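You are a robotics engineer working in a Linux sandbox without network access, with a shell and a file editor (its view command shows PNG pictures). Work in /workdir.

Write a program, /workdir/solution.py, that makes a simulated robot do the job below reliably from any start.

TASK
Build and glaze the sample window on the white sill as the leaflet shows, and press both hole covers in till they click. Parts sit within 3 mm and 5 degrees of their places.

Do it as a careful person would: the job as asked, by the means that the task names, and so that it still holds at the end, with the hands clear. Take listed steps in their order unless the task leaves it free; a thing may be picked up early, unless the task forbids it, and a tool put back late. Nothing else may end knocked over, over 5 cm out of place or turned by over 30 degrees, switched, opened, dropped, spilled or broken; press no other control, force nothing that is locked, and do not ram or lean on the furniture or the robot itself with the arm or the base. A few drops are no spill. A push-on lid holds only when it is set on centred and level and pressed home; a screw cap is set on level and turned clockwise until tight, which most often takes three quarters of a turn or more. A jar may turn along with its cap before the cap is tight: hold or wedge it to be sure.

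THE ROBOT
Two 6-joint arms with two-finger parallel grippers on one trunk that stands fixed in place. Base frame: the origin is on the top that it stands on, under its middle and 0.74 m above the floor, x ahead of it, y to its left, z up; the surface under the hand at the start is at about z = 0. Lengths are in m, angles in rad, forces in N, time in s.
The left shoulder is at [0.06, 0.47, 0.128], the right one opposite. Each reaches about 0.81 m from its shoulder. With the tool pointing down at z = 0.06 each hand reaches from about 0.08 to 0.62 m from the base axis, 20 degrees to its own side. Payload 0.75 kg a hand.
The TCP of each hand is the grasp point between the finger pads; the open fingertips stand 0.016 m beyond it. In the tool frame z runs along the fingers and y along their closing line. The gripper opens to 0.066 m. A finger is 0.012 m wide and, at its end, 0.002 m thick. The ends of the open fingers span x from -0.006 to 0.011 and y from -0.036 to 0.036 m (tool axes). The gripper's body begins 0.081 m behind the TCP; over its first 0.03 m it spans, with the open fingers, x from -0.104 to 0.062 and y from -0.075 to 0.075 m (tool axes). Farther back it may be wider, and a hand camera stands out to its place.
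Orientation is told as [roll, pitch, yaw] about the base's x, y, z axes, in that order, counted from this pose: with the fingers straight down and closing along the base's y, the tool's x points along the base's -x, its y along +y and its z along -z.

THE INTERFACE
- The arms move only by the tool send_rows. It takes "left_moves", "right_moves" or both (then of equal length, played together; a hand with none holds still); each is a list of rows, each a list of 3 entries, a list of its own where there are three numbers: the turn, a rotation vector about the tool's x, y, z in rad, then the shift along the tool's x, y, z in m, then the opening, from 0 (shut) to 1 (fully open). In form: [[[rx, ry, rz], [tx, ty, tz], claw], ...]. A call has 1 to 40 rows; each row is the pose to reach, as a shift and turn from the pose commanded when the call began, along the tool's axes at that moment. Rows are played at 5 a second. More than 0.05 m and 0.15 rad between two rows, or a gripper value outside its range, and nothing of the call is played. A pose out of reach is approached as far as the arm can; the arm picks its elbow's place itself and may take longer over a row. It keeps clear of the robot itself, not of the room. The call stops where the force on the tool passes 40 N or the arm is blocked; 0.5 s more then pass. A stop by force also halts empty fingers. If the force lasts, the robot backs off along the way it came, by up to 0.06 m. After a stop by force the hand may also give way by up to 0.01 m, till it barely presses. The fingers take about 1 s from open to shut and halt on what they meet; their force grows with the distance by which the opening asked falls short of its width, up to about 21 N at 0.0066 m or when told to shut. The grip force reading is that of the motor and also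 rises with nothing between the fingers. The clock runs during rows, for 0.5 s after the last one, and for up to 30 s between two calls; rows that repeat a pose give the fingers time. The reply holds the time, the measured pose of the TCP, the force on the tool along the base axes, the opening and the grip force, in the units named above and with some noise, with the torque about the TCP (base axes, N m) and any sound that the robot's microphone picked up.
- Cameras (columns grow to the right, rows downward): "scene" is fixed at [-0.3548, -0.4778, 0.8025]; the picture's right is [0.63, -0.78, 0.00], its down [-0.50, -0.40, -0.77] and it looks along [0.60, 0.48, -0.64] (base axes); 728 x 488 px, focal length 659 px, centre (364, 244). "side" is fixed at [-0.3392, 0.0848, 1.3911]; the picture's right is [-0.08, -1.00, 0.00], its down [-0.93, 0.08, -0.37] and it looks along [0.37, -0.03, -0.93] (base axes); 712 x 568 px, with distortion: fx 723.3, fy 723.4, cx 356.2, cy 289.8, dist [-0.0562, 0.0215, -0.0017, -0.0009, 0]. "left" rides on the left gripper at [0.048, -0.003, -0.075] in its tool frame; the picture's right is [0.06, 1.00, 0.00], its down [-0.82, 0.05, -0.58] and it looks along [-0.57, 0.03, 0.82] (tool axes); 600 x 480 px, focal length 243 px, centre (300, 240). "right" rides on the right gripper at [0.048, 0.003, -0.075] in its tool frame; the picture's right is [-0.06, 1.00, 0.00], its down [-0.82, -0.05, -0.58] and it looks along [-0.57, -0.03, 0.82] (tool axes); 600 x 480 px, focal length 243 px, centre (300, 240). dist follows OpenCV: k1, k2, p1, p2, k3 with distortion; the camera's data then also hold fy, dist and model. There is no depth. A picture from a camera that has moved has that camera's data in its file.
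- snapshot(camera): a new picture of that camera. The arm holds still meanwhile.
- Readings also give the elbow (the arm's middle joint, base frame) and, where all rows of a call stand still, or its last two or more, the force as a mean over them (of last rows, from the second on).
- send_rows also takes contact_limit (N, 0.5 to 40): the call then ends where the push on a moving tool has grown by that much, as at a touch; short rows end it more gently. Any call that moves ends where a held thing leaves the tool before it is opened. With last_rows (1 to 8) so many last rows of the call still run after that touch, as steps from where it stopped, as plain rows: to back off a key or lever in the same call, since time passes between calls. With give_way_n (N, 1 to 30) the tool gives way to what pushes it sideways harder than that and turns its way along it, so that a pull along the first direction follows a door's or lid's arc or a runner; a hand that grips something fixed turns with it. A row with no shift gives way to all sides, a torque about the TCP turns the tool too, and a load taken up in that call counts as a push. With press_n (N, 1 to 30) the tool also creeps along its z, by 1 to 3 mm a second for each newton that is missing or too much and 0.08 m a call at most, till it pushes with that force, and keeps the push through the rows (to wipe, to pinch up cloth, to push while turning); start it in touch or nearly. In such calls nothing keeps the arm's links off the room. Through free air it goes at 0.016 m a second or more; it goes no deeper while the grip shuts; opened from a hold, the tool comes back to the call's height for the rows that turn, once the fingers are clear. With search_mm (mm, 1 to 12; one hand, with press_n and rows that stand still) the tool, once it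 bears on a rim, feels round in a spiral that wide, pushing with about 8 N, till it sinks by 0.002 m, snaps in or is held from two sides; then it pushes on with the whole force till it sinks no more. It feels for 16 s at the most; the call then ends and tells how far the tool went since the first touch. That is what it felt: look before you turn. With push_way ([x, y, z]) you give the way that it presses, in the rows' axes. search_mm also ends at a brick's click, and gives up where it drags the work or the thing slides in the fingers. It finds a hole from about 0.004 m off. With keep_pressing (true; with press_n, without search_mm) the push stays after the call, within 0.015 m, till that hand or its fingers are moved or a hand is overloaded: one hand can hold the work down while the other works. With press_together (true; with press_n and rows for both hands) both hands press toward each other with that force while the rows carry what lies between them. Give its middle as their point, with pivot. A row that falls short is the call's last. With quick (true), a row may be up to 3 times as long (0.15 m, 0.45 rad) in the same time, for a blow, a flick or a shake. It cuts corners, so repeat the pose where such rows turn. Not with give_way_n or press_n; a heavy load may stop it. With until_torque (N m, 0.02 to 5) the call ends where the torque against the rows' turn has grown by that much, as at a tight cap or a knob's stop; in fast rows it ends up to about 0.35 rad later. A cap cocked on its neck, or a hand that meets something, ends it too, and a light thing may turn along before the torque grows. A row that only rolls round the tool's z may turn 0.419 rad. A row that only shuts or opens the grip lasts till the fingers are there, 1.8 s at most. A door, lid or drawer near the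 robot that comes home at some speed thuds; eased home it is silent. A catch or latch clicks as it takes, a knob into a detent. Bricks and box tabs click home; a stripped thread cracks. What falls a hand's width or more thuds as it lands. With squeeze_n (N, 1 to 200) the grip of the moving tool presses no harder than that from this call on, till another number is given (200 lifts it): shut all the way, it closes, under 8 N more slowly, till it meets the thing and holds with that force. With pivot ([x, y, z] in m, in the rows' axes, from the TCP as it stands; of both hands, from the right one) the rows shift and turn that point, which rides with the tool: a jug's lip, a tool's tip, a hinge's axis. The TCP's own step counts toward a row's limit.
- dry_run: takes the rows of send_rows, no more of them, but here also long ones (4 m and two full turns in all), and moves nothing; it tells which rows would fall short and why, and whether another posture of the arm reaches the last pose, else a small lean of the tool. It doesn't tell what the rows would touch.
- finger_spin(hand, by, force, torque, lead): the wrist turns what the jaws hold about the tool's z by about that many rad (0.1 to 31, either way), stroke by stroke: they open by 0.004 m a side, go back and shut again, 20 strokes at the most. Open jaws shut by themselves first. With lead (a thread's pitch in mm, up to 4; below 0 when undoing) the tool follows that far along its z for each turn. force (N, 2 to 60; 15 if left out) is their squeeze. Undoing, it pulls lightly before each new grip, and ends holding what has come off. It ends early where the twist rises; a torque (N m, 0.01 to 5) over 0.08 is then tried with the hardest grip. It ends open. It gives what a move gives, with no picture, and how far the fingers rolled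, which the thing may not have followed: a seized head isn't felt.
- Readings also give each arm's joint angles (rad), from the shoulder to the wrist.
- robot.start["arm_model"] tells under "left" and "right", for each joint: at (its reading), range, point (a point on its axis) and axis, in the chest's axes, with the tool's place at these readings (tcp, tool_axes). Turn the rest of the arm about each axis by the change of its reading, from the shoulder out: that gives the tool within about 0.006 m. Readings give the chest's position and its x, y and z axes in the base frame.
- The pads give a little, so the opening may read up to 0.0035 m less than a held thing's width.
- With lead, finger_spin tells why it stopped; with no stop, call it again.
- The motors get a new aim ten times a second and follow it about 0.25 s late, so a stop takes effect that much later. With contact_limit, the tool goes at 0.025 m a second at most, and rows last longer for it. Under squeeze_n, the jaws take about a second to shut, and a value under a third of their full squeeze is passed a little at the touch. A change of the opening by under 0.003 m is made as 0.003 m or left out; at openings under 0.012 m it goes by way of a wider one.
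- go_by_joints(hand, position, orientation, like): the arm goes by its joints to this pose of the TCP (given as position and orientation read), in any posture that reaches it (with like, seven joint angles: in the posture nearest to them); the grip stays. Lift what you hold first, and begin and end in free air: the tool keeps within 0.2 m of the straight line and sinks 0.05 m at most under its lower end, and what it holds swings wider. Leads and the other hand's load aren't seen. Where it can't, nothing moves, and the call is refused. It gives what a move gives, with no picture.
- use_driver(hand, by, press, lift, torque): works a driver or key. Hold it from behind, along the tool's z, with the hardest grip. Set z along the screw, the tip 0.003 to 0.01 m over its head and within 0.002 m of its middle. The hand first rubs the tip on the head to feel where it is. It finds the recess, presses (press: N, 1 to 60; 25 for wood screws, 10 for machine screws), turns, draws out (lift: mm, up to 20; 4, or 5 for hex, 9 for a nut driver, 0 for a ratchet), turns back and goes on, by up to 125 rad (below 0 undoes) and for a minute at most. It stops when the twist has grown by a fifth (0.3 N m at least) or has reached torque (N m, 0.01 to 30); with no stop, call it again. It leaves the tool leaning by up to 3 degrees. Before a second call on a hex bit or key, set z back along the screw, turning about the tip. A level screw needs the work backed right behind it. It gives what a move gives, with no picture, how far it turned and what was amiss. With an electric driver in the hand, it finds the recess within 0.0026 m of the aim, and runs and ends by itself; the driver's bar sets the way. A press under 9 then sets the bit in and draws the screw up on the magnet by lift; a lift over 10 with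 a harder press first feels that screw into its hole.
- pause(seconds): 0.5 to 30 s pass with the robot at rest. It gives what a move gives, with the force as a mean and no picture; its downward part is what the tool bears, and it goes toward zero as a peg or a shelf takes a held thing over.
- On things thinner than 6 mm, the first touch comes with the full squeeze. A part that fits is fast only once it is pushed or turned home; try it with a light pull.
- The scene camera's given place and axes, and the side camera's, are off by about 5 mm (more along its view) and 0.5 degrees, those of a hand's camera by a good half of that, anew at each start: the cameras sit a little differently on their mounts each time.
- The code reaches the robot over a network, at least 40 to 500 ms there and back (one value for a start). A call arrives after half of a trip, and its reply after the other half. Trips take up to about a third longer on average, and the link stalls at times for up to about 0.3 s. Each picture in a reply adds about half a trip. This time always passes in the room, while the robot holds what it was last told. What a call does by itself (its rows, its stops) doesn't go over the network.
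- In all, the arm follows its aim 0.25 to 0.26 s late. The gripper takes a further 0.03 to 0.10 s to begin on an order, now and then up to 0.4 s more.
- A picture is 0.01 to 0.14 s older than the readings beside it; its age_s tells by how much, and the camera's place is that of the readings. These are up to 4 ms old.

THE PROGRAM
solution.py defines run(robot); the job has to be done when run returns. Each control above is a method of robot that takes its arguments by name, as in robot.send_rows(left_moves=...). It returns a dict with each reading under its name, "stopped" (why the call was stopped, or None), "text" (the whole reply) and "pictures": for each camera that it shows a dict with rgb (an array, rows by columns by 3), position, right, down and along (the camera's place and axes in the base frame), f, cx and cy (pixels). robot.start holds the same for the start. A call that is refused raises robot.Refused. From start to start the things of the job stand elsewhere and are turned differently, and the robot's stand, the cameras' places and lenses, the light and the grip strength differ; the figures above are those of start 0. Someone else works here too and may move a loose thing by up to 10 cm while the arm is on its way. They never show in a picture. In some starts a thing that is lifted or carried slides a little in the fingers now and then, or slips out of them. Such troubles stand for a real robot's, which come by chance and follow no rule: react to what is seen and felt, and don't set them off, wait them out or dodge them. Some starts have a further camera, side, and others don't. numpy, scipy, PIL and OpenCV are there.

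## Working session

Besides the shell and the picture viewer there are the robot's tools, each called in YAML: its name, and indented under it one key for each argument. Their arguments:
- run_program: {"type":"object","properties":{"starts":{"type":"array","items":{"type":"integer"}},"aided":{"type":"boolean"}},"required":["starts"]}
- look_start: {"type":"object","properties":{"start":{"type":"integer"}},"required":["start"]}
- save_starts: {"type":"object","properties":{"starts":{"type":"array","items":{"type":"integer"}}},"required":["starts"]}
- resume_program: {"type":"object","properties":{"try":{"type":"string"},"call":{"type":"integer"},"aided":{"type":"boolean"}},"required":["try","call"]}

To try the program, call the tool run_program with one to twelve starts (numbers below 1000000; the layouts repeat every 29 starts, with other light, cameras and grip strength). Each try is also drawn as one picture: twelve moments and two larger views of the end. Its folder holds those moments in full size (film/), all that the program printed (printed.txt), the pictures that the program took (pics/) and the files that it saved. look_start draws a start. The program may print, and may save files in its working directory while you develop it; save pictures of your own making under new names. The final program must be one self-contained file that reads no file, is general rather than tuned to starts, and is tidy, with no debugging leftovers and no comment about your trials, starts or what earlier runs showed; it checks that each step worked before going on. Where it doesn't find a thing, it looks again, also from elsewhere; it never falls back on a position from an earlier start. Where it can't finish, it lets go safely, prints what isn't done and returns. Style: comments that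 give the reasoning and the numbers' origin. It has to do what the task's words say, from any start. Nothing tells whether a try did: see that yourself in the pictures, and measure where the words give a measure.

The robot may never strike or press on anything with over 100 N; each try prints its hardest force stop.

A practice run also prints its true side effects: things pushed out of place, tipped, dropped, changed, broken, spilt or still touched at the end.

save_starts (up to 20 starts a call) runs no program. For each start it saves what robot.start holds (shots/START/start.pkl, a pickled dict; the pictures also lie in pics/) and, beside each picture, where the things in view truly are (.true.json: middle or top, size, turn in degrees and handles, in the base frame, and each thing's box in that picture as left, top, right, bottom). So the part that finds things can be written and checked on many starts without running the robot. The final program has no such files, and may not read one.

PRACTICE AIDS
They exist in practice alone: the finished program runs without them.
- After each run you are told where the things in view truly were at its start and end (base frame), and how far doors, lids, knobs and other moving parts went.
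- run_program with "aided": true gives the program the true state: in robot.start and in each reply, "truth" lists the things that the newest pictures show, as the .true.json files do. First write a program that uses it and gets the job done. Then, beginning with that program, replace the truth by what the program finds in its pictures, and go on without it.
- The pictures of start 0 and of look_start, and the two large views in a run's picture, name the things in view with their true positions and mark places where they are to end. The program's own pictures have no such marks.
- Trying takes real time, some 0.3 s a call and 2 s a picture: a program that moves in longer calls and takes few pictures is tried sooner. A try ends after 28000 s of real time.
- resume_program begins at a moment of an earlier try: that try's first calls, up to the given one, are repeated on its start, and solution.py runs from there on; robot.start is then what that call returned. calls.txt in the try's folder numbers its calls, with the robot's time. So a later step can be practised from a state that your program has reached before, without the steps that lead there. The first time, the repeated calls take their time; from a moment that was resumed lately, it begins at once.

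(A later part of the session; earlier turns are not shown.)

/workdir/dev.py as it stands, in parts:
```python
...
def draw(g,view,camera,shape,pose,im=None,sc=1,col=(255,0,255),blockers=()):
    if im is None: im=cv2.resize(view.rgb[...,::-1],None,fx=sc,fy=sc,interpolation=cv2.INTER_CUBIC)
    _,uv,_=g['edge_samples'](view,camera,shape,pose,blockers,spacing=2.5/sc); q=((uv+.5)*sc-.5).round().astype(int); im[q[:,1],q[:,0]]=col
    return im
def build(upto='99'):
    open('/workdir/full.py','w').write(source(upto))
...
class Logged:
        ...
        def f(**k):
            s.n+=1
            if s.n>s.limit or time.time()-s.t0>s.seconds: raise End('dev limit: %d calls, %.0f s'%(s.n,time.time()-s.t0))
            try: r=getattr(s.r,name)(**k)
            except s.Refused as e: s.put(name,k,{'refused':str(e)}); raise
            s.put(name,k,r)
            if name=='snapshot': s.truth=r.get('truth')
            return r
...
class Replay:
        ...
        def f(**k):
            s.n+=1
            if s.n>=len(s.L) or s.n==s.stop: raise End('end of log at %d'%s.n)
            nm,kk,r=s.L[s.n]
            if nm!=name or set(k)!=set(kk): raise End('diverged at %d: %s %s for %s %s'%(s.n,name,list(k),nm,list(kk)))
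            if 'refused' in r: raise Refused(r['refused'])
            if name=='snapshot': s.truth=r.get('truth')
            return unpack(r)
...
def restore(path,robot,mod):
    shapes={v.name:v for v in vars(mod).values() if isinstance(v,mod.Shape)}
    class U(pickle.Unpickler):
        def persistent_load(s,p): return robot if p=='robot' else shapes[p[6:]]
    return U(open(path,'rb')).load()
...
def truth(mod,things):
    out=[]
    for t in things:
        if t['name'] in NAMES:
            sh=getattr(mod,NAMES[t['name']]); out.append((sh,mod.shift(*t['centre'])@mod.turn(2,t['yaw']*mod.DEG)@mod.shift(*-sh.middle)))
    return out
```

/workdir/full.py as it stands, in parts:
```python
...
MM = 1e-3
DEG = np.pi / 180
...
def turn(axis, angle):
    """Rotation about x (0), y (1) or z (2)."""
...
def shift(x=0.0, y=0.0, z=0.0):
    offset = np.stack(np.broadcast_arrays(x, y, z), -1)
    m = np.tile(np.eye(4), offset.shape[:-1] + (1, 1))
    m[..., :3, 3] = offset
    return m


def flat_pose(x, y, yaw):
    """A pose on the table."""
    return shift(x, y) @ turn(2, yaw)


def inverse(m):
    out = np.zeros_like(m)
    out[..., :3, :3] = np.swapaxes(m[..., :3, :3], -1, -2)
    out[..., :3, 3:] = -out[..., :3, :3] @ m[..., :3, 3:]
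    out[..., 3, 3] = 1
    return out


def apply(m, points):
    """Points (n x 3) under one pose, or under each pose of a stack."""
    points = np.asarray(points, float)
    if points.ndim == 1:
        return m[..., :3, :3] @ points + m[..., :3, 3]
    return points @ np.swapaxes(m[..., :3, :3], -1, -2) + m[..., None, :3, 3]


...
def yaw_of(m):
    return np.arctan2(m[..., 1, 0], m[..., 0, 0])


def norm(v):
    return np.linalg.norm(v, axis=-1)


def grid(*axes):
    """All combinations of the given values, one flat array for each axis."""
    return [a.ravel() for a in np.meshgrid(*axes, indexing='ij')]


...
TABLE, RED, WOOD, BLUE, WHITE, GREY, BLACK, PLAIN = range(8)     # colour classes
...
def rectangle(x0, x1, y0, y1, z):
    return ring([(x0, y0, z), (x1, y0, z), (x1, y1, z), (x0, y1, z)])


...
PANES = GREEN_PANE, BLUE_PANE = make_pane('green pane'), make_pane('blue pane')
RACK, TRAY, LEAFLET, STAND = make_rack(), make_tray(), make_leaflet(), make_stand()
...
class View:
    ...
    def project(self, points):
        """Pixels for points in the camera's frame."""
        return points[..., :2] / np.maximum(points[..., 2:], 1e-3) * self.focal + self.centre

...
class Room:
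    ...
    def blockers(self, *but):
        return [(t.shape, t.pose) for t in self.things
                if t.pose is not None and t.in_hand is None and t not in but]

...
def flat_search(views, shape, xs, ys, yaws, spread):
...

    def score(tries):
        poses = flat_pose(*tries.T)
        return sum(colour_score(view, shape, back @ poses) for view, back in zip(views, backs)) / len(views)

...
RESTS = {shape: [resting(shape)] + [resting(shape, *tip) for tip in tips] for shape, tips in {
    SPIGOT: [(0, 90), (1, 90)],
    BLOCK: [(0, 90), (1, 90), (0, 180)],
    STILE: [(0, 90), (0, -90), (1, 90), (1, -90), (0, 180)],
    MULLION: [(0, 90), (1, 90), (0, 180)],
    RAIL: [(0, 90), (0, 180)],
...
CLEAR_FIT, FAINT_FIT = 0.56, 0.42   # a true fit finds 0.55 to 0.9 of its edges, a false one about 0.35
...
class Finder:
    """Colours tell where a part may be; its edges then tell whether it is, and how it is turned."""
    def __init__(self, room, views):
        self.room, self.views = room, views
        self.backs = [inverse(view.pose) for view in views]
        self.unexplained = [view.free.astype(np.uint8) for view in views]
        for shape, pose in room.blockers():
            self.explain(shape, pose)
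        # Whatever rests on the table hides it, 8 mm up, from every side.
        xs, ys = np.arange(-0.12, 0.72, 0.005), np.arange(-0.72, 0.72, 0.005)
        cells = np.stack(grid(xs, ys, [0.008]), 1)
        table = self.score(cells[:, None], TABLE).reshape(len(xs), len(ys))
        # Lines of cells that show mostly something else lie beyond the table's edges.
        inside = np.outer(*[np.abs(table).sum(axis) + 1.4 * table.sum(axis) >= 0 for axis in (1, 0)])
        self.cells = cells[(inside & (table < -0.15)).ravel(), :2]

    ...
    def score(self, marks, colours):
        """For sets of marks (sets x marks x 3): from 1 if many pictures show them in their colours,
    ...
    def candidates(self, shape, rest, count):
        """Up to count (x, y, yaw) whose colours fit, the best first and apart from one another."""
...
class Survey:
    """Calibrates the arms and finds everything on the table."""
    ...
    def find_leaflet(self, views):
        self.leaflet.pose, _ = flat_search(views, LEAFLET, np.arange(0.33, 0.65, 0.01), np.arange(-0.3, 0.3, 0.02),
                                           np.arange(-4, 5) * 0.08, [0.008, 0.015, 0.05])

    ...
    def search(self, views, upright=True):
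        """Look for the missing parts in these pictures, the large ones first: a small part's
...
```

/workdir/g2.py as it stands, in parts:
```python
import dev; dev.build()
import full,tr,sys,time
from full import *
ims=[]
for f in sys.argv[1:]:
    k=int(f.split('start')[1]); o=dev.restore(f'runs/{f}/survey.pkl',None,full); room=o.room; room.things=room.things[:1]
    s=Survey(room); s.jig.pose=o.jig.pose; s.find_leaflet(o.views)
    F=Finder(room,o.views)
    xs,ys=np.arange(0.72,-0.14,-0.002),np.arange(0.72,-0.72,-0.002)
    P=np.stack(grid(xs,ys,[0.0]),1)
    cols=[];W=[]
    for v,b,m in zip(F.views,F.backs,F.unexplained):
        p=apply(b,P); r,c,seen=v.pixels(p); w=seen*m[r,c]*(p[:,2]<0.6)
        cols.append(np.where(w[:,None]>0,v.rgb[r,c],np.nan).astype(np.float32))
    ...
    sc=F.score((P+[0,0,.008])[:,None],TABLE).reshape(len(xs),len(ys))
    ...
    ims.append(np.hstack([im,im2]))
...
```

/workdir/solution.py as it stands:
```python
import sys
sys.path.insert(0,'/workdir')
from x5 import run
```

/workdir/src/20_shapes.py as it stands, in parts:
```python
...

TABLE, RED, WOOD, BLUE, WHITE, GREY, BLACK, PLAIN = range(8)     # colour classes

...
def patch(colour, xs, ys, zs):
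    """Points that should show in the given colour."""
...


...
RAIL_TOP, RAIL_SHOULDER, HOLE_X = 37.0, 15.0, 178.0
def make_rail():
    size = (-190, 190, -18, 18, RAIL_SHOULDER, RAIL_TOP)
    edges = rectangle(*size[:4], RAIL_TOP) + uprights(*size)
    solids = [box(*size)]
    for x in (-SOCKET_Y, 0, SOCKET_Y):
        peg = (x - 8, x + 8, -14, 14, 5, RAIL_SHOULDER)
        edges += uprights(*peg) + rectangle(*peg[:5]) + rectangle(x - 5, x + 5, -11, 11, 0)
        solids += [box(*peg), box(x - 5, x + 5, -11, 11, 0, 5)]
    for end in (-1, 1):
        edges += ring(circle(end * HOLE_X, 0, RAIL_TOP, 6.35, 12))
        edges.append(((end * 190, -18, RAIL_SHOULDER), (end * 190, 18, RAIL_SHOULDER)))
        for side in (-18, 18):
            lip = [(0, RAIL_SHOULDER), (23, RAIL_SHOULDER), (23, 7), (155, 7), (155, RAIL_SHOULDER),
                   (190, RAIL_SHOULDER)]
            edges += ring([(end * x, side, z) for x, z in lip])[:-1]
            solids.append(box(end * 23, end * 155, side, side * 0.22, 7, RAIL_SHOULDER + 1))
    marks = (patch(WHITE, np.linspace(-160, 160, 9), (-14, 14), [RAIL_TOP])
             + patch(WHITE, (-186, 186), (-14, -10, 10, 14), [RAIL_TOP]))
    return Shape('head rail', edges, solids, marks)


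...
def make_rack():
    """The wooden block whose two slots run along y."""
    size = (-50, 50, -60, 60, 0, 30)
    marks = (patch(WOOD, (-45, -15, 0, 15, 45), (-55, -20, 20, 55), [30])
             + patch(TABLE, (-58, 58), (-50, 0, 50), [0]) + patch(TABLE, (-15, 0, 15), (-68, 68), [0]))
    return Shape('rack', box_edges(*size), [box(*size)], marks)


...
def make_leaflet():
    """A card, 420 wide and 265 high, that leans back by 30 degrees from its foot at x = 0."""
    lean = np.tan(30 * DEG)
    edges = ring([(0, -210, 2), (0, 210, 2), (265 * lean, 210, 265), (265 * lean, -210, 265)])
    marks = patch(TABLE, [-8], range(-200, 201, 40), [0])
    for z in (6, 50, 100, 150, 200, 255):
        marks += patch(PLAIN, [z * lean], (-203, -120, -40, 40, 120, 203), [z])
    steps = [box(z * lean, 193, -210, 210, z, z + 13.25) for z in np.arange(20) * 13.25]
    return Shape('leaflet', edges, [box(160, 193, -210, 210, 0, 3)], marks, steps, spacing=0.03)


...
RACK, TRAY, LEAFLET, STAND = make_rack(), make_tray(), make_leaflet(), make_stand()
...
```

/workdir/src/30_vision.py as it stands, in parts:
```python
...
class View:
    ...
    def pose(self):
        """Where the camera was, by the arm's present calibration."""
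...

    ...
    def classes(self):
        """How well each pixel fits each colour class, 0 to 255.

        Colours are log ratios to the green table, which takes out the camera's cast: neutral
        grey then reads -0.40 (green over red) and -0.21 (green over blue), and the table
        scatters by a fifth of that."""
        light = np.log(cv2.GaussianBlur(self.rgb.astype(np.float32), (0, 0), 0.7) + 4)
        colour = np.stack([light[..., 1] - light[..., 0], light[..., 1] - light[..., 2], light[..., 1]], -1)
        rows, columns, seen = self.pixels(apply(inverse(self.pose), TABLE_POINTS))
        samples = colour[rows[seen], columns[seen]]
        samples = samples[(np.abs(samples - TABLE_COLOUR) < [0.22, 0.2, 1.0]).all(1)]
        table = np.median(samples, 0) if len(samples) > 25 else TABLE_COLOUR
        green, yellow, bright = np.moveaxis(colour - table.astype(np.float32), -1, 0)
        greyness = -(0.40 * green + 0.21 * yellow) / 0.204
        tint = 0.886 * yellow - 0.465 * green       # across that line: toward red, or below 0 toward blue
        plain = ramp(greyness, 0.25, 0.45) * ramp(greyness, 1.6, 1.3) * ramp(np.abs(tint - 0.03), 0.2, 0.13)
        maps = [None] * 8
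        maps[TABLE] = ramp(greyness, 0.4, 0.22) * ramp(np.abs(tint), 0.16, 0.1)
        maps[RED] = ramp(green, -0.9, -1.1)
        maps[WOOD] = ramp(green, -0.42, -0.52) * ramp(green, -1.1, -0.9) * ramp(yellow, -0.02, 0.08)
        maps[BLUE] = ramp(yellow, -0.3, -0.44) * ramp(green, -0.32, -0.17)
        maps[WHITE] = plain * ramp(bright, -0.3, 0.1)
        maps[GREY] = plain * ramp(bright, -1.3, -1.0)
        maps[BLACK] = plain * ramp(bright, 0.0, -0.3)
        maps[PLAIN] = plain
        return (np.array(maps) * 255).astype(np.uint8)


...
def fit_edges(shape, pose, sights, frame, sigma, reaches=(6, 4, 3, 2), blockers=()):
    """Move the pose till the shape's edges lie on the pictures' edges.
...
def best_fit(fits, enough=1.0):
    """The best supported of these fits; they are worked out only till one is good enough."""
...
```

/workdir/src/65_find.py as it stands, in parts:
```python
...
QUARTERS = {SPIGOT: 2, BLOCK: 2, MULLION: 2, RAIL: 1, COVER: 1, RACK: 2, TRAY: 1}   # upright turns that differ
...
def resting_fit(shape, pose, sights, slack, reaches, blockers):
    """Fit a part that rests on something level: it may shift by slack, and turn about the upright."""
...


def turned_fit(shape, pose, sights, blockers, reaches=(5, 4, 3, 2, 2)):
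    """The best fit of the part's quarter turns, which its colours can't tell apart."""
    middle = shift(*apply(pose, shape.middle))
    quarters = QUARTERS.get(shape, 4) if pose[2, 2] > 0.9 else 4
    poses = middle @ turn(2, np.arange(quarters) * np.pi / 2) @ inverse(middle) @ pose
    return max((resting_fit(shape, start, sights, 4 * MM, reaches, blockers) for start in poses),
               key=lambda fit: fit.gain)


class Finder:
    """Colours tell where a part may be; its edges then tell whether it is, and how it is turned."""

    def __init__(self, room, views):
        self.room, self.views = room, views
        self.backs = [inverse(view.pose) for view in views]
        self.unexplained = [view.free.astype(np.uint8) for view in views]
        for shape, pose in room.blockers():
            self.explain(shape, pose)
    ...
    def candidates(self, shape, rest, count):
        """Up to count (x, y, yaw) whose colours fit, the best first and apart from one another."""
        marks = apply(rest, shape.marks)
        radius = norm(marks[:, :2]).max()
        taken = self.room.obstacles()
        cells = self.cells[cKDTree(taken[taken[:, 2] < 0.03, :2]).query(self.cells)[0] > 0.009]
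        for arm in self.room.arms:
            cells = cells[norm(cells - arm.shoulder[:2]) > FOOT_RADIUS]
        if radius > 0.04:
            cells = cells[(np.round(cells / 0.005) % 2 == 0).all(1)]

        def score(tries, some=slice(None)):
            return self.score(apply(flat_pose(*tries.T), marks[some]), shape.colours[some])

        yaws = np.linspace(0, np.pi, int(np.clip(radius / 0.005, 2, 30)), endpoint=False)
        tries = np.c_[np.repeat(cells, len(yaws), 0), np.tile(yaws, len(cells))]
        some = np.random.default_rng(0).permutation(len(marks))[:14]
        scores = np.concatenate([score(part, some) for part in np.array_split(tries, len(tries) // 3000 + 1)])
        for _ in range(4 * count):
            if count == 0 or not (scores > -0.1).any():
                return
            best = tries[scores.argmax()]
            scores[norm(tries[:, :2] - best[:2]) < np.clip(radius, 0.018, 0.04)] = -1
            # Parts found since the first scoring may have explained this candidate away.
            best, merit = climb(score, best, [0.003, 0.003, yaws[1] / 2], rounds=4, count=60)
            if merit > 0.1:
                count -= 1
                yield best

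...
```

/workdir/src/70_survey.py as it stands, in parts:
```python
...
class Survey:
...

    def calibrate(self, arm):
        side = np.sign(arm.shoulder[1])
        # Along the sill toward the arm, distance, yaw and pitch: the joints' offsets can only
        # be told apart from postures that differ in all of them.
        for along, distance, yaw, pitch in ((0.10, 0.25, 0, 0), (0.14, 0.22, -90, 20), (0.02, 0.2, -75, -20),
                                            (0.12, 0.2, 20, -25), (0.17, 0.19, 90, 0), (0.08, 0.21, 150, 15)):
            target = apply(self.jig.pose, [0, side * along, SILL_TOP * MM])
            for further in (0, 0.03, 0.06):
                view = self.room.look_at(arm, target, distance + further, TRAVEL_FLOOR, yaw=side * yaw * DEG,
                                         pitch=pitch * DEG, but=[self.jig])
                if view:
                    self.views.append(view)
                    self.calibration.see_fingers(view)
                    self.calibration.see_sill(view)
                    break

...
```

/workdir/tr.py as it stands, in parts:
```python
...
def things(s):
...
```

```bash
cd /workdir; python - <<'E'
p='src/65_find.py'; s=open(p).read()
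a=s.index("def turned_fit("); b=s.index("class Finder:")
s=s[:a]+'''def turned_fit(shape, pose, sights, blockers, reaches=(6, 4, 3, 2, 2)):
    """The best fit of the part's quarter turns, which its colours can't tell apart. If none is
    clear, the turns between are tried, and then places round the best one."""
    def best(starts):
        return max((resting_fit(shape, start, sights, 4 * MM, reaches, blockers) for start in starts),
                   key=lambda fit: fit.gain)

    middle = shift(*apply(pose, shape.middle))
    quarters = np.arange(QUARTERS.get(shape, 4) if pose[2, 2] > 0.9 else 4) * np.pi / 2
    fits = [best(middle @ turn(2, quarters) @ inverse(middle) @ pose)]
    if 0.2 < fits[0].support < 0.65:
        between = np.r_[quarters - 0.5, quarters + 0.5]
        fits.append(best(middle @ turn(2, between) @ inverse(middle) @ pose))
    fit = max(fits, key=lambda f: f.gain)
    if fit.support > 0.2:
        step = max(0.005, 0.1 * norm(shape.high - shape.middle))
        x, y = step * np.array([[0, 1, -1, 0, 0], [0, 0, 0, 1, -1]])
        fit = best(flat_pose(0, 0, yaw_of(fit.pose)) @ shift(x, y) @ flat_pose(0, 0, -yaw_of(fit.pose)) @ fit.pose)
    return fit


'''+s[b:]
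open(p,'w').write(s)
p='src/20_shapes.py'; s=open(p).read()
s=s.replace('''             + patch(WHITE, (-186, 186), (-14, -10, 10, 14), [RAIL_TOP]))''','''             + patch(WHITE, (-186, 186), (-14, -10, 10, 14), [RAIL_TOP])
             + patch(TABLE, (-198, 198), (-12, 0, 12), [RAIL_TOP]))''')
s=s.replace('''    marks = (patch(WOOD, (-45, -15, 0, 15, 45), (-55, -20, 20, 55), [30])
             + patch(TABLE, (-58, 58), (-50, 0, 50), [0]) + patch(TABLE, (-15, 0, 15), (-68, 68), [0]))''','''    marks = patch(WOOD, (-46, -15, 0, 15, 46), (-56, -20, 20, 56), [30]) + patch(WOOD, (-46, 0, 46), (-56, 56), [4])''')
open(p,'w').write(s)
E
timeout 580 python g1.py -v 008_start12 008_start20 008_start27 008_start1 | awk '!/sup 0\.[01]/'
```

```text
    rack [375. 268.] sup 0.41 found 191 gain 27
    tray [363. 280.] sup 0.39 found 124 gain 12
    tray [398. 227.] sup 0.37 found 109 gain 5
    tray [363. 311.] sup 0.31 found 93 gain -14
    tray [414. 261.] sup 0.32 found 99 gain -9
    tray [ 226. -403.] sup 0.52 found 145 gain 47
    tray [364. 258.] sup 0.44 found 158 gain 32
    head rail [195.  69.] sup 0.88 found 712 gain 429
    stile [ 265. -381.] sup 0.50 found 253 gain 76
    mullion [ 270. -382.] sup 0.68 found 417 gain 201
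    stile [ 287. -511.] sup 0.64 found 272 gain 122
    mullion [ 285. -512.] sup 0.41 found 237 gain 34
    stile [ 190. -354.] sup 0.63 found 311 gain 137
    mullion [ 193. -354.] sup 0.34 found 198 gain -6
    setting block [599. 214.] sup 0.75 found 107 gain 57
    setting block [181. 317.] sup 0.80 found 162 gain 91
    setting block [425.  85.] sup 0.81 found 282 gain 161
    setting block [480. 183.] sup 0.77 found 206 gain 113
    spigot [ 174. -292.] sup 0.56 found 162 gain 61
    spigot [ 440. -137.] sup 0.64 found 178 gain 81
    spigot [ 235. -213.] sup 0.64 found 209 gain 96
    hole cover [ 355. -407.] sup 0.79 found 90 gain 50
    hole cover [ 434. -311.] sup 0.80 found 75 gain 42
12 10s 2 spi 2,4/1 set -1,6/0 set -4,1/0 set -0,4/1 set -2,4/0 sti 6,2/-0 sti 4,1/-0 mul 5,2/0 green MISSING blue  MISSING hol 5,3/0 hol 5,3/0 med [3.3 2.4 0.3] leaf [-1.  2.] tray [ 0.23 -0.4 ]
    rack [400. 367.] sup 0.69 found 353 gain 173
    tray [ 220. -304.] sup 0.82 found 217 gain 124
    head rail [693. 180.] sup 0.22 found 62 gain -36
    stile [ 438. -380.] sup 0.45 found 226 gain 49
    mullion [ 441. -381.] sup 0.72 found 488 gain 250
    stile [545. 190.] sup 0.28 found 87 gain -22
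    mullion [545. 190.] sup 0.28 found 127 gain -31
    stile [579. 191.] sup 0.31 found 90 gain -10
    mullion [574. 192.] sup 0.32 found 95 gain -8
    stile [ 172. -221.] sup 0.68 found 309 gain 150
    mullion [ 176. -220.] sup 0.48 found 275 gain 74
    stile [532. 184.] sup 0.32 found 74 gain -6
    mullion [532. 181.] sup 0.32 found 85 gain -9
    stile [611. 188.] sup 0.42 found 127 gain 22
    mullion [606. 185.] sup 0.38 found 108 gain 10
    stile [592. 186.] sup 0.39 found 91 gain 9
    mullion [590. 189.] sup 0.35 found 135 gain 1
    stile [722. 228.] sup 0.20 found 60 gain -46
    stile [645. 185.] sup 0.37 found 107 gain 7
    mullion [649. 180.] sup 0.41 found 100 gain 15
    stile [ 223. -495.] sup 0.67 found 343 gain 165
    mullion [ 221. -498.] sup 0.55 found 304 gain 111
    setting block [584. 383.] sup 0.67 found 158 gain 75
    setting block [ 36. 210.] sup 0.74 found 134 gain 71
    setting block [110. 122.] sup 0.71 found 200 gain 101
    setting block [161. 270.] sup 0.68 found 159 gain 77
    spigot [528. 199.] sup 0.27 found 84 gain -25
    spigot [533. 200.] sup 0.27 found 80 gain -25
    spigot [572. 202.] sup 0.33 found 73 gain -5
    spigot [596. 204.] sup 0.34 found 63 gain -1
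    spigot [519. 194.] sup 0.37 found 115 gain 6
    spigot [611. 206.] sup 0.35 found 56 gain -0
    spigot [563. 198.] sup 0.36 found 94 gain 2
    spigot [604. 193.] sup 0.38 found 48 gain 4
    hole cover [ 561. -373.] sup 0.48 found 47 gain 12
    hole cover [ 244. -368.] sup 0.80 found 83 gain 46
    hole cover [235.  -8.] sup 0.86 found 89 gain 53
20 17s 4 spigo MISSING spigo MISSING spigo MISSING set -3,3/-1 head  MISSING med [-1.2  1.6  0.6] leaf [-64. -42.] tray [ 0.22 -0.3 ]
    rack [303. 414.] sup 0.75 found 318 gain 170
    tray [ 121. -255.] sup 0.88 found 163 gain 98
    head rail [123.  71.] sup 0.92 found 704 gain 437
    stile [339. -32.] sup 0.82 found 570 gain 326
    mullion [343. -31.] sup 0.84 found 633 gain 370
    stile [ 226. -250.] sup 0.87 found 417 gain 250
    mullion [ 224. -252.] sup 0.49 found 317 gain 88
    stile [  59. -107.] sup 0.69 found 418 gain 207
    mullion [  57. -106.] sup 0.56 found 359 gain 133
    setting block [210. 340.] sup 0.89 found 272 gain 165
    setting block [179. 186.] sup 0.91 found 330 gain 203
    setting block [357.  70.] sup 0.88 found 221 gain 133
    setting block [106. 293.] sup 0.92 found 239 gain 148
    spigot [ 368. -266.] sup 0.87 found 181 gain 108
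    spigot [ 277. -337.] sup 0.88 found 190 gain 114
    spigot [ 160. -539.] sup 0.20 found 43 gain -33
    spigot [ 640. -385.] sup 0.25 found 53 gain -21
    spigot [ 640. -405.] sup 0.22 found 53 gain -30
    spigot [ 640. -484.] sup 0.29 found 59 gain -12
    spigot [ 640. -434.] sup 0.25 found 60 gain -25
    spigot [ 640. -350.] sup 0.23 found 43 gain -23
    spigot [638. 256.] sup 0.20 found 16 gain -12
    hole cover [ 251. -427.] sup 0.89 found 87 gain 52
    hole cover [ 173. -181.] sup 0.86 found 86 gain 51
27 9s 1 spigo MISSING med [ 0.7 -0.1  0.8] leaf [-2. -3.] tray [ 0.12 -0.25]
    rack [379. 362.] sup 0.45 found 201 gain 45
    tray [ 223. -308.] sup 0.91 found 229 gain 141
    head rail [214.  37.] sup 0.82 found 666 gain 380
    stile [441.   5.] sup 0.74 found 219 gain 115
    mullion [443.   8.] sup 0.54 found 182 gain 64
    stile [116. 104.] sup 0.48 found 207 gain 55
    mullion [113. 102.] sup 0.54 found 260 gain 91
    stile [ 455. -278.] sup 0.90 found 430 gain 264
    mullion [ 453. -274.] sup 0.64 found 370 gain 166
    stile [118.  94.] sup 0.45 found 163 gain 37
    mullion [118.  99.] sup 0.35 found 140 gain -1
    stile [105. 116.] sup 0.25 found 99 gain -37
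    mullion [106. 111.] sup 0.30 found 118 gain -21
    setting block [286. 158.] sup 0.32 found 117 gain -10
    setting block [432. -65.] sup 0.85 found 276 gain 162
    setting block [269. 102.] sup 0.82 found 267 gain 153
    setting block [164. 281.] sup 0.69 found 172 gain 85
    spigot [ 486. -151.] sup 0.82 found 257 gain 148
    spigot [ 295. -273.] sup 0.81 found 247 gain 140
    spigot [  68. -274.] sup 0.83 found 181 gain 105
    hole cover [476. -73.] sup 0.79 found 99 gain 55
    hole cover [275. -48.] sup 0.88 found 82 gain 49
1 11s 3 setti MISSING green MISSING blue  MISSING med [ 1.5 -2.2  0.5] leaf [ 2. -1.] tray [ 0.22 -0.31]
```

```bash
cd /workdir; timeout 500 python g2.py 008_start1 008_start20 008_start9 2>&1 | grep -v -i warn | tail -3
```

```text
  med=np.nanmedian(np.array(cols),0); im=np.nan_to_num(med).reshape(len(xs),len(ys),3)[...,::-1].astype(np.uint8).copy()
```

View /workdir/v/map.png

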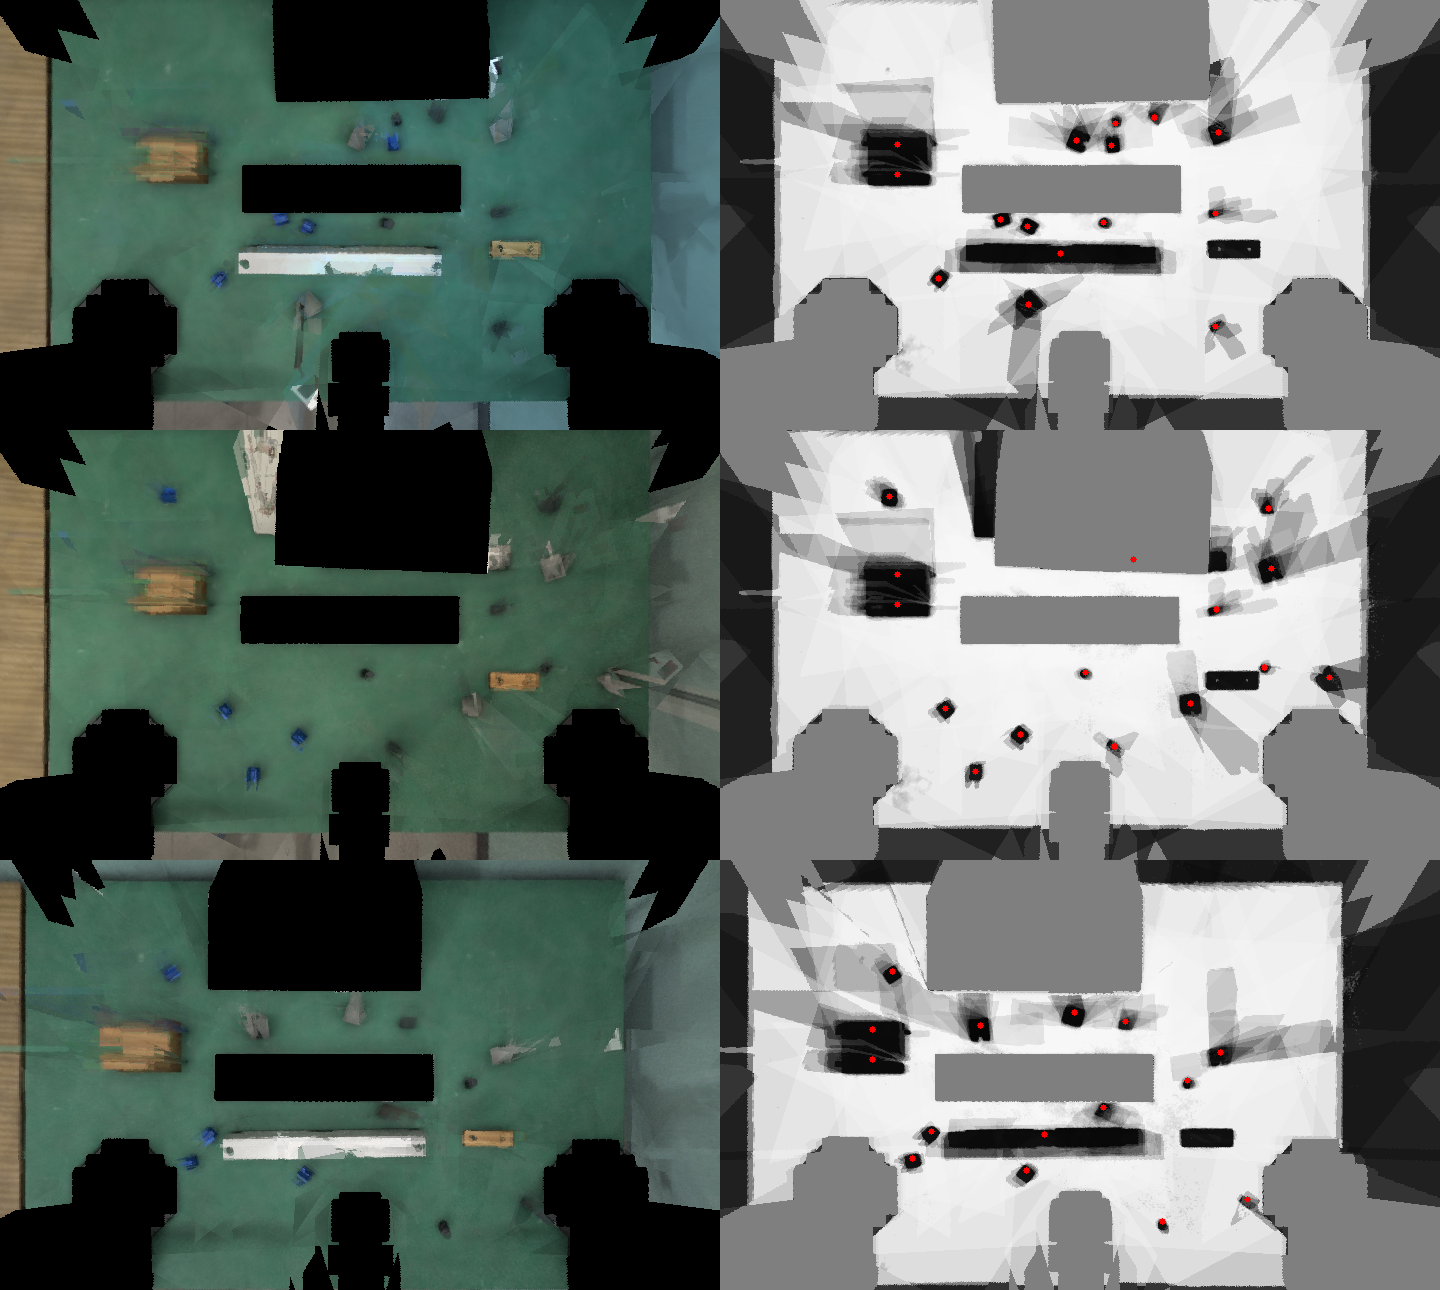

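```bash
cd /workdir; python - <<'E'
p='src/20_shapes.py'; s=open(p).read()
s=s.replace("BLACK, PLAIN = range(8)     # colour classes","BLACK, PLAIN, NOT_TABLE = range(9)      # colour classes")
s=s.replace('''    marks = patch(WOOD, (-46, -15, 0, 15, 46), (-56, -20, 20, 56), [30]) + patch(WOOD, (-46, 0, 46), (-56, 56), [4])''',
'''    # The panes tint most of the wood, so the outline on the table has to tell where it is.
    marks = (patch(WOOD, (-44, 0, 44), (-45, 0, 45), [28]) + patch(NOT_TABLE, (-46, -12, 12, 46), (-56, 56), [2])
             + patch(NOT_TABLE, (-46, 46), (-20, 20), [2])
             + patch(TABLE, (-55, 55), (-50, 0, 50), [0]) + patch(TABLE, (-12, 0, 12), (-65, 65), [0]))''')
s=s.replace('''    marks = patch(TABLE, [-8], range(-200, 201, 40), [0])
    for z in (6, 50, 100, 150, 200, 255):
        marks += patch(PLAIN, [z * lean], (-203, -120, -40, 40, 120, 203), [z])''','''    marks = patch(TABLE, [-8], range(-200, 201, 40), [0])
    for z in (6, 30, 60, 100, 150, 200, 255):
        marks += patch(WHITE, [z * lean], (-204, -70, 70, 204), [z]) + patch(TABLE, [z * lean], (-218, 218), [z])''')
open(p,'w').write(s)
p='src/30_vision.py'; s=open(p).read()
s=s.replace("maps = [None] * 8","maps = [None] * 9").replace("        maps[PLAIN] = plain\n","        maps[PLAIN], maps[NOT_TABLE] = plain, 1 - maps[TABLE]\n")
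open(p,'w').write(s)
p='src/65_find.py'; s=open(p).read()
s=s.replace('''        inside = np.outer(*[np.abs(table).sum(axis) + 1.4 * table.sum(axis) >= 0 for axis in (1, 0)])
''','''        beyond = [table.sum(axis) < -0.3 * np.abs(table).sum(axis) for axis in (1, 0)]
        inside = np.outer(*[np.convolve(line, np.ones(3), 'same') == 0 for line in beyond])
''')
open(p,'w').write(s)
E
cat > g5.py <<'E'
import dev; dev.build()
import full,tr,sys,time
from full import *
for f in sys.argv[1:]:
    k=int(f.split('start')[1]); o=dev.restore(f'runs/{f}/survey.pkl',None,full); room=o.room; room.things=room.things[:1]
    s=Survey(room); s.jig.pose=o.jig.pose; s.find_leaflet(o.views); L=[t_ for t_ in tr.things(k%29) if t_['name']=='leaflet'][0]
    e=lambda p:((apply(p,[.0965,0,0])[:2]-L['centre'][:2])*1e3).round().tolist()+[round(yaw_of(p)/DEG-L['yaw']-90,1)]
    sights=[(v,v.pose) for v in o.views]
    fit=fit_edges(LEAFLET,s.leaflet.pose,sights,s.leaflet.pose,[.01,.01,.001,.003,.003,.05],(10,8,6,4,3,2))
    print(k,e(s.leaflet.pose),e(fit.pose),'%.2f %.0f'%(fit.support,fit.found))
    v=dev.restore(f'runs/{f}/survey.pkl',None,full); print('   first',e(v.leaflet.pose))
E
timeout 250 python g5.py 008_start{0,1,9,12,20,27}; timeout 330 python g1.py 008_start{0,1,9,12,20,27}
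```

```text
0 [-1.0, 1.0, np.float64(-0.5)] [1.0, 0.0, np.float64(-0.3)] 0.78 1449
   first [3.0, -13.0, np.float64(-1.4)]
1 [0.0, -3.0, np.float64(-0.8)] [1.0, -2.0, np.float64(0.2)] 0.75 1155
   first [2.0, 2.0, np.float64(-0.3)]
9 [-7.0, 3.0, np.float64(-0.2)] [-7.0, 2.0, np.float64(0.2)] 0.75 1371
   first [2.0, -11.0, np.float64(1.3)]
12 [-0.0, 5.0, np.float64(1.0)] [1.0, 6.0, np.float64(1.0)] 0.72 1459
   first [-15.0, -3.0, np.float64(-0.6)]
20 [-60.0, -8.0, np.float64(-1.2)] [-63.0, -13.0, np.float64(-0.7)] 0.34 864
   first [5.0, -10.0, np.float64(-0.1)]
27 [-1.0, -3.0, np.float64(-0.5)] [0.0, -1.0, np.float64(0.1)] 0.78 1264
   first [1.0, -6.0, np.float64(-1.3)]
0 8s 0  med [ 0.4 -0.5  0.8] leaf [-1.  1.] tray [ 0.17 -0.26]
1 12s 1 setti MISSING med [ 1.6 -2.1  0.4] leaf [ 0. -3.] tray [ 0.22 -0.31]
9 9s 0 spi -6,2/0 spi -6,2/-0 spi -5,3/1 set -6,2/-0 set -7,1/-0 set -5,1/0 set -5,2/0 sti -6,2/-0 sti -6,2/1 mul -6,1/-1 gre -6,2/-0 blu -6,1/-0 hea -5,1/-0 hol -6,1/0 hol -6,2/0 med [-5.8  1.6  1.2] leaf [-7.  3.] tray [ 0.16 -0.25]
12 11s 0 spi 2,4/1 set -1,6/0 set -4,1/0 set -0,4/1 set -2,4/0 sti 6,2/-0 sti 4,1/-0 mul 5,2/0 gre -3,3/1 blu -3,4/1 hol 5,3/0 hol 5,3/0 med [2.1 2.9 0.4] leaf [-0.  5.] tray [ 0.23 -0.4 ]
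20 11s 4 spigo MISSING green MISSING blue  MISSING head  MISSING med [-1.   1.6  0.6] leaf [-60.  -8.] tray [ 0.22 -0.3 ]
27 9s 3 green MISSING blu 16,24/0!! head  MISSING med [ 0.2 -0.1  0.9] leaf [-1. -3.] tray None
```

```bash
cd /workdir; python - <<'E'
p='src/70_survey.py'; s=open(p).read()
s=s.replace('''    def calibrate(self, arm):''','''    def refit_leaflet(self):
        """White parts in front of the leaflet make it seem nearer than it is; its outline doesn't."""
        first = self.leaflet.pose
        self.find_leaflet(self.views)
        sights = [(view, view.pose) for view in self.views]
        starts = [self.leaflet.pose, first] + [self.leaflet.pose @ shift(x) for x in np.arange(0.02, 0.11, 0.02)]
        fit = best_fit((fit_edges(LEAFLET, start, sights, start, [0.01, 0.01, MM, 0.003, 0.003, 0.05],
                                  (12, 9, 6, 4, 3, 2)) for start in starts), 0.65)
        if fit.merit > FAINT_FIT:
            self.leaflet.pose = fit.pose

    def calibrate(self, arm):''')
open(p,'w').write(s)
s=open('g1.py').read().replace("s.find_leaflet(o.views)","s.leaflet.pose=o.leaflet.pose; s.views=o.views; s.refit_leaflet()")
open('g1.py','w').write(s)
E
timeout 330 python g1.py -v 008_start{20,27} | grep -E "rack|tray|^[0-9]|rail"; timeout 200 python g1.py -v 008_start1 | grep -E "block"
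```

```text
    rack [374. 376.] sup 0.12 found 58 gain -106
    rack [400. 354.] sup 0.31 found 121 gain -18
    rack [410. 377.] sup 0.40 found 196 gain 24
    tray [ 220. -304.] sup 0.82 found 217 gain 124
    head rail [491. -92.] sup 0.14 found 62 gain -89
    head rail [ 488. -151.] sup 0.13 found 74 gain -125
    head rail [480. -38.] sup 0.10 found 58 gain -145
    head rail [487.   6.] sup 0.13 found 56 gain -96
    head rail [488.  56.] sup 0.12 found 60 gain -123
    head rail [ 219. -545.] sup 0.16 found 117 gain -136
20 14s 6 spigo MISSING spigo MISSING spigo MISSING set -3,3/-1 green MISSING blue  MISSING head  MISSING med [-1.2  1.6  0.4] leaf [-1.  1.] tray [ 0.22 -0.3 ]
    rack [293. 404.] sup 0.39 found 167 gain 17
    rack [303. 458.] sup 0.42 found 161 gain 27
    rack [303. 375.] sup 0.31 found 140 gain -17
    rack [319. 414.] sup 0.53 found 199 gain 67
    head rail [392. -43.] sup 0.18 found 91 gain -85
    head rail [633. 495.] sup 0.25 found 84 gain -31
27 9s 3 green MISSING blu 16,24/0!! head  MISSING med [ 0.2 -0.1  0.9] leaf [ 0. -1.] tray None
    setting block [286. 158.] sup 0.32 found 117 gain -10
    setting block [432. -65.] sup 0.85 found 276 gain 162
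    setting block [269. 102.] sup 0.82 found 267 gain 153
    setting block [164. 281.] sup 0.69 found 172 gain 85
```

```bash
cd /workdir; python - <<'E'
p='src/65_find.py'; s=open(p).read()
a=s.index("        # Lines of cells"); b=s.index("        self.cells = cells[(inside")
s=s[:a]+'''        # The outermost lines of cells that show mostly something else lie beyond the table's edges.
        lines = [table.sum(axis) >= 0 for axis in (1, 0)]
        lines = [line & (np.abs(table).sum(axis) > 3) for line, axis in zip(lines, (1, 0))]
        inside = np.outer(*[(np.cumsum(line) > 1) & (np.cumsum(line[::-1])[::-1] > 1) for line in lines])
'''+s[b:]
open(p,'w').write(s)
E
timeout 330 python g1.py -v 008_start{20,27} | grep -E "rack|tray|^[0-9]|rail"
cat > g6.py <<'E'
# show the sights of one true part with the fit from the truth
import dev; dev.build()
import full,tr,sys,time
from full import *
f=sys.argv[1]; xy=np.array(sys.argv[2:4],float)*MM
k=int(f.split('start')[1]); o=dev.restore(f'runs/{f}/survey.pkl',None,full); room=o.room; room.things=room.things[:1]
s=Survey(room); s.jig.pose=o.jig.pose; s.leaflet.pose=o.leaflet.pose; s.views=o.views; s.refit_leaflet(); s.search(s.views)
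sh,p=min(dev.truth(full,tr.things(k%29)),key=lambda t:norm(t[1][:2,3]-xy)); print(sh.name,p[:2,3]*1e3,yaw_of(p)/DEG)
F=Finder(room,s.views); S=F.sights(apply(p,sh.middle)); fit=turned_fit(sh,p,S,room.blockers()); print(fit.support,fit.found,fit.pose[:2,3]*1e3,'colour',F.score(apply(p,sh.marks)[None],sh.colours),'cell',norm(F.cells-p[:2,3]).min())
print([(c[:2]*1e3).round().tolist()+[round(c[2]/DEG)] for c in F.candidates(sh,RESTS[sh][0],5)])
L=[]
for v,c in S:
    im=dev.draw(vars(full),v,c,sh,fit.pose,sc=3,blockers=room.blockers()); u=(v.project(apply(inverse(c)@p,sh.middle))*3).astype(int); im=cv2.copyMakeBorder(im,150,150,150,150,0); L.append(im[u[1]:u[1]+300,u[0]:u[0]+300])
cv2.imwrite('v/crop.png',np.hstack(L))
E
timeout 200 python g6.py 008_start1 281 158
```

```text
    rack [374. 376.] sup 0.12 found 58 gain -106
    rack [400. 354.] sup 0.31 found 121 gain -18
    rack [410. 377.] sup 0.40 found 196 gain 24
    tray [ 220. -304.] sup 0.82 found 217 gain 124
    head rail [491. -92.] sup 0.14 found 62 gain -89
    head rail [ 488. -151.] sup 0.13 found 74 gain -125
    head rail [480. -38.] sup 0.10 found 58 gain -145
    head rail [487.   6.] sup 0.13 found 56 gain -96
    head rail [488.  56.] sup 0.12 found 60 gain -123
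    head rail [ 458. -106.] sup 0.85 found 760 gain 448
20 9s 2 set -3,3/-1 green MISSING blue  MISSING med [-1.2  1.6  0.9] leaf [-1.  1.] tray [ 0.22 -0.3 ]
    rack [293. 404.] sup 0.39 found 167 gain 17
    rack [303. 458.] sup 0.42 found 161 gain 27
    rack [303. 375.] sup 0.31 found 140 gain -17
    tray [ 121. -255.] sup 0.88 found 163 gain 98
    head rail [123.  71.] sup 0.92 found 704 gain 437
27 9s 2 gre 2,33/-0!! blu 1,24/-1!! med [0.7 0.1 0.8] leaf [ 0. -1.] tray [ 0.12 -0.25]
setting block [281. 158.] 106.0
0.7569132073760825 300.49454332830476 [282.41 156.27] colour [0.85] cell 0.0022360679775003628
[[288.0, 158.0, 12]]
```

View /workdir/v/crop.png

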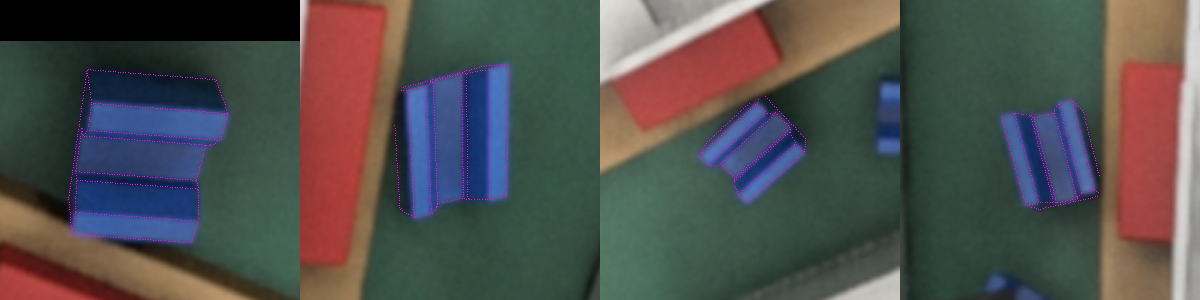

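```bash
cd /workdir; python - <<'E'
p='src/65_find.py'; s=open(p).read()
a=s.index("def turned_fit("); b=s.index("class Finder:")
s=s[:a]+'''def turned_fit(shape, pose, sights, blockers):
    """The best fit of the part's quarter turns, which its colours can't tell apart. If none is
    clear, places round about and the turns between are tried too."""
    def best(at, turns, steps):
        middle = shift(*apply(at, shape.middle))
        starts = [flat_pose(0, 0, yaw_of(at)) @ shift(*step) @ flat_pose(0, 0, -yaw_of(at))
                  @ middle @ turn(2, angle) @ inverse(middle) @ at for angle in turns for step in steps]
        return max((resting_fit(shape, start, sights, 4 * MM, (7, 5, 3, 2, 2), blockers) for start in starts),
                   key=lambda fit: fit.gain)

    quarters = np.arange(QUARTERS.get(shape, 4) if pose[2, 2] > 0.9 else 4) * np.pi / 2
    around = max(0.005, 0.12 * norm(shape.high - shape.middle)) * np.vstack([np.eye(2), -np.eye(2)])
    fit = best(pose, quarters, [(0, 0)])
    if 0.15 < fit.support < 0.65:
        fit = max(fit, best(pose, np.r_[quarters - 0.5, quarters + 0.5], [(0, 0)]), best(pose, quarters, around),
                  key=lambda f: f.gain)
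    for _ in range(3 if fit.support > 0.25 else 0):
        moved = best(fit.pose, [0], around)
        if moved.gain < fit.gain + 0.03 * fit.found:
            break
        fit = moved
    return fit


'''+s[b:]
open(p,'w').write(s)
E
cat > g7.py <<'E'
import dev; dev.build()
import full,tr,sys,time
from full import *
ims=[]
for f in sys.argv[1:]:
    k=int(f.split('start')[1]); o=dev.restore(f'runs/{f}/survey.pkl',None,full); room=o.room; room.things=room.things[:1]
    s=Survey(room); s.jig.pose=o.jig.pose; s.leaflet.pose=o.leaflet.pose; F=Finder(room,o.views)
    c=np.mean([p[:2,3] for sh,p in dev.truth(full,tr.things(k%29)) if sh in PANES],0); print(k,c*1e3,[(x*[1e3,1e3,57]).round().tolist() for x in F.candidates(RACK,np.eye(4),3)])
    xs,ys=c[0]-np.arange(-.1,.1,.001),c[1]-np.arange(-.12,.12,.001); row=[]
    for cl,z in((NOT_TABLE,.002),(NOT_TABLE,.028),(WOOD,.028),(WOOD,.003),(BLUE,.09)):
        im=((F.score(np.stack(grid(xs,ys,[z]),1)[:,None],cl).reshape(len(xs),-1)+1)*127).astype(np.uint8); im=cv2.cvtColor(im,8); cv2.rectangle(im,(60,50),(180,150),(0,0,255)); row.append(im)
    ims.append(np.hstack(row))
cv2.imwrite('v/map.png',np.vstack(ims))
E
timeout 300 python g7.py 008_start{20,27,12,1}
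```

```text
20 [401. 365.] [[505.0, 32.0, 98.0], [371.0, 378.0, 130.0], [398.0, 346.0, 181.0]]
27 [301. 415.] [[291.0, 400.0, 151.0], [309.0, 466.0, 76.0], [304.0, 366.0, 178.0]]
12 [401. 265.] [[366.0, 280.0, 133.0], [396.0, 243.0, 179.0], [181.0, -385.0, 61.0]]
1 [401. 365.] [[372.0, 376.0, 127.0], [402.0, 349.0, 179.0], [409.0, 413.0, 98.0]]
```

View /workdir/v/map.png

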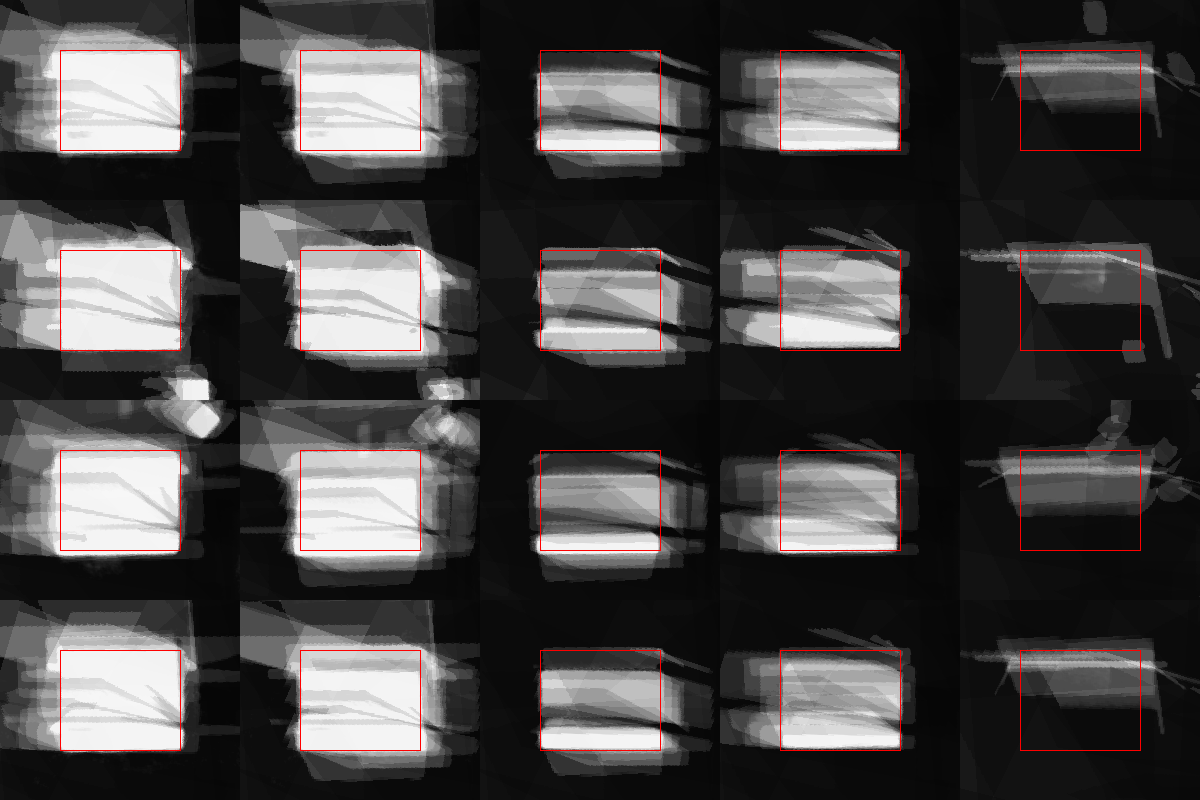

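```bash
cd /workdir; python - <<'E'
p='src/65_find.py'; s=open(p).read()
s=s.replace('''        def score(tries, some=slice(None)):
            return self.score(apply(flat_pose(*tries.T), marks[some]), shape.colours[some])
''','''        def score(tries):
            return self.score(apply(flat_pose(*tries.T), marks), shape.colours)
''').replace('''        some = np.random.default_rng(0).permutation(len(marks))[:14]
        scores = np.concatenate([score(part, some) for part in np.array_split(tries, len(tries) // 3000 + 1)])''','''        scores = np.concatenate([score(part) for part in np.array_split(tries, len(tries) // 1000 + 1)])''')
open(p,'w').write(s)
E
timeout 280 python g1.py 008_start{0,1,9} & timeout 280 python g1.py 008_start{12,20,27}; wait
```

```text
0 13s 0  med [ 0.5 -0.5  0.3] leaf [1. 0.] tray [ 0.17 -0.26]
12 14s 0 spi 2,4/2 set -2,6/1 set -4,1/0 set -2,4/0 set -0,4/1 sti 6,3/-0 sti 4,1/-0 mul 5,2/0 gre -3,3/1 blu -3,4/1 hol 5,3/0 hol 5,3/0 med [1.8 2.9 0.4] leaf [1. 6.] tray [ 0.23 -0.4 ]
20 9s 0 set -3,2/-1 med [-1.1  1.3  0.7] leaf [-1.  1.] tray [ 0.22 -0.3 ]
1 15s 0  med [ 1.6 -2.   0.4] leaf [ 1. -2.] tray [ 0.22 -0.31]
27 8s 0  med [ 0.7 -0.1  0.8] leaf [ 0. -1.] tray [ 0.12 -0.25]
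9 10s 0 spi -6,2/0 spi -6,2/-0 spi -5,3/1 set -6,2/-0 set -7,1/-0 set -5,1/0 set -5,2/0 sti -6,2/-0 sti -6,2/1 mul -6,1/-1 gre -6,2/-0 blu -6,1/-0 hea -5,1/-0 hol -6,1/0 hol -6,2/0 med [-5.7  1.6  1.1] leaf [-7.  2.] tray [ 0.16 -0.25]
```

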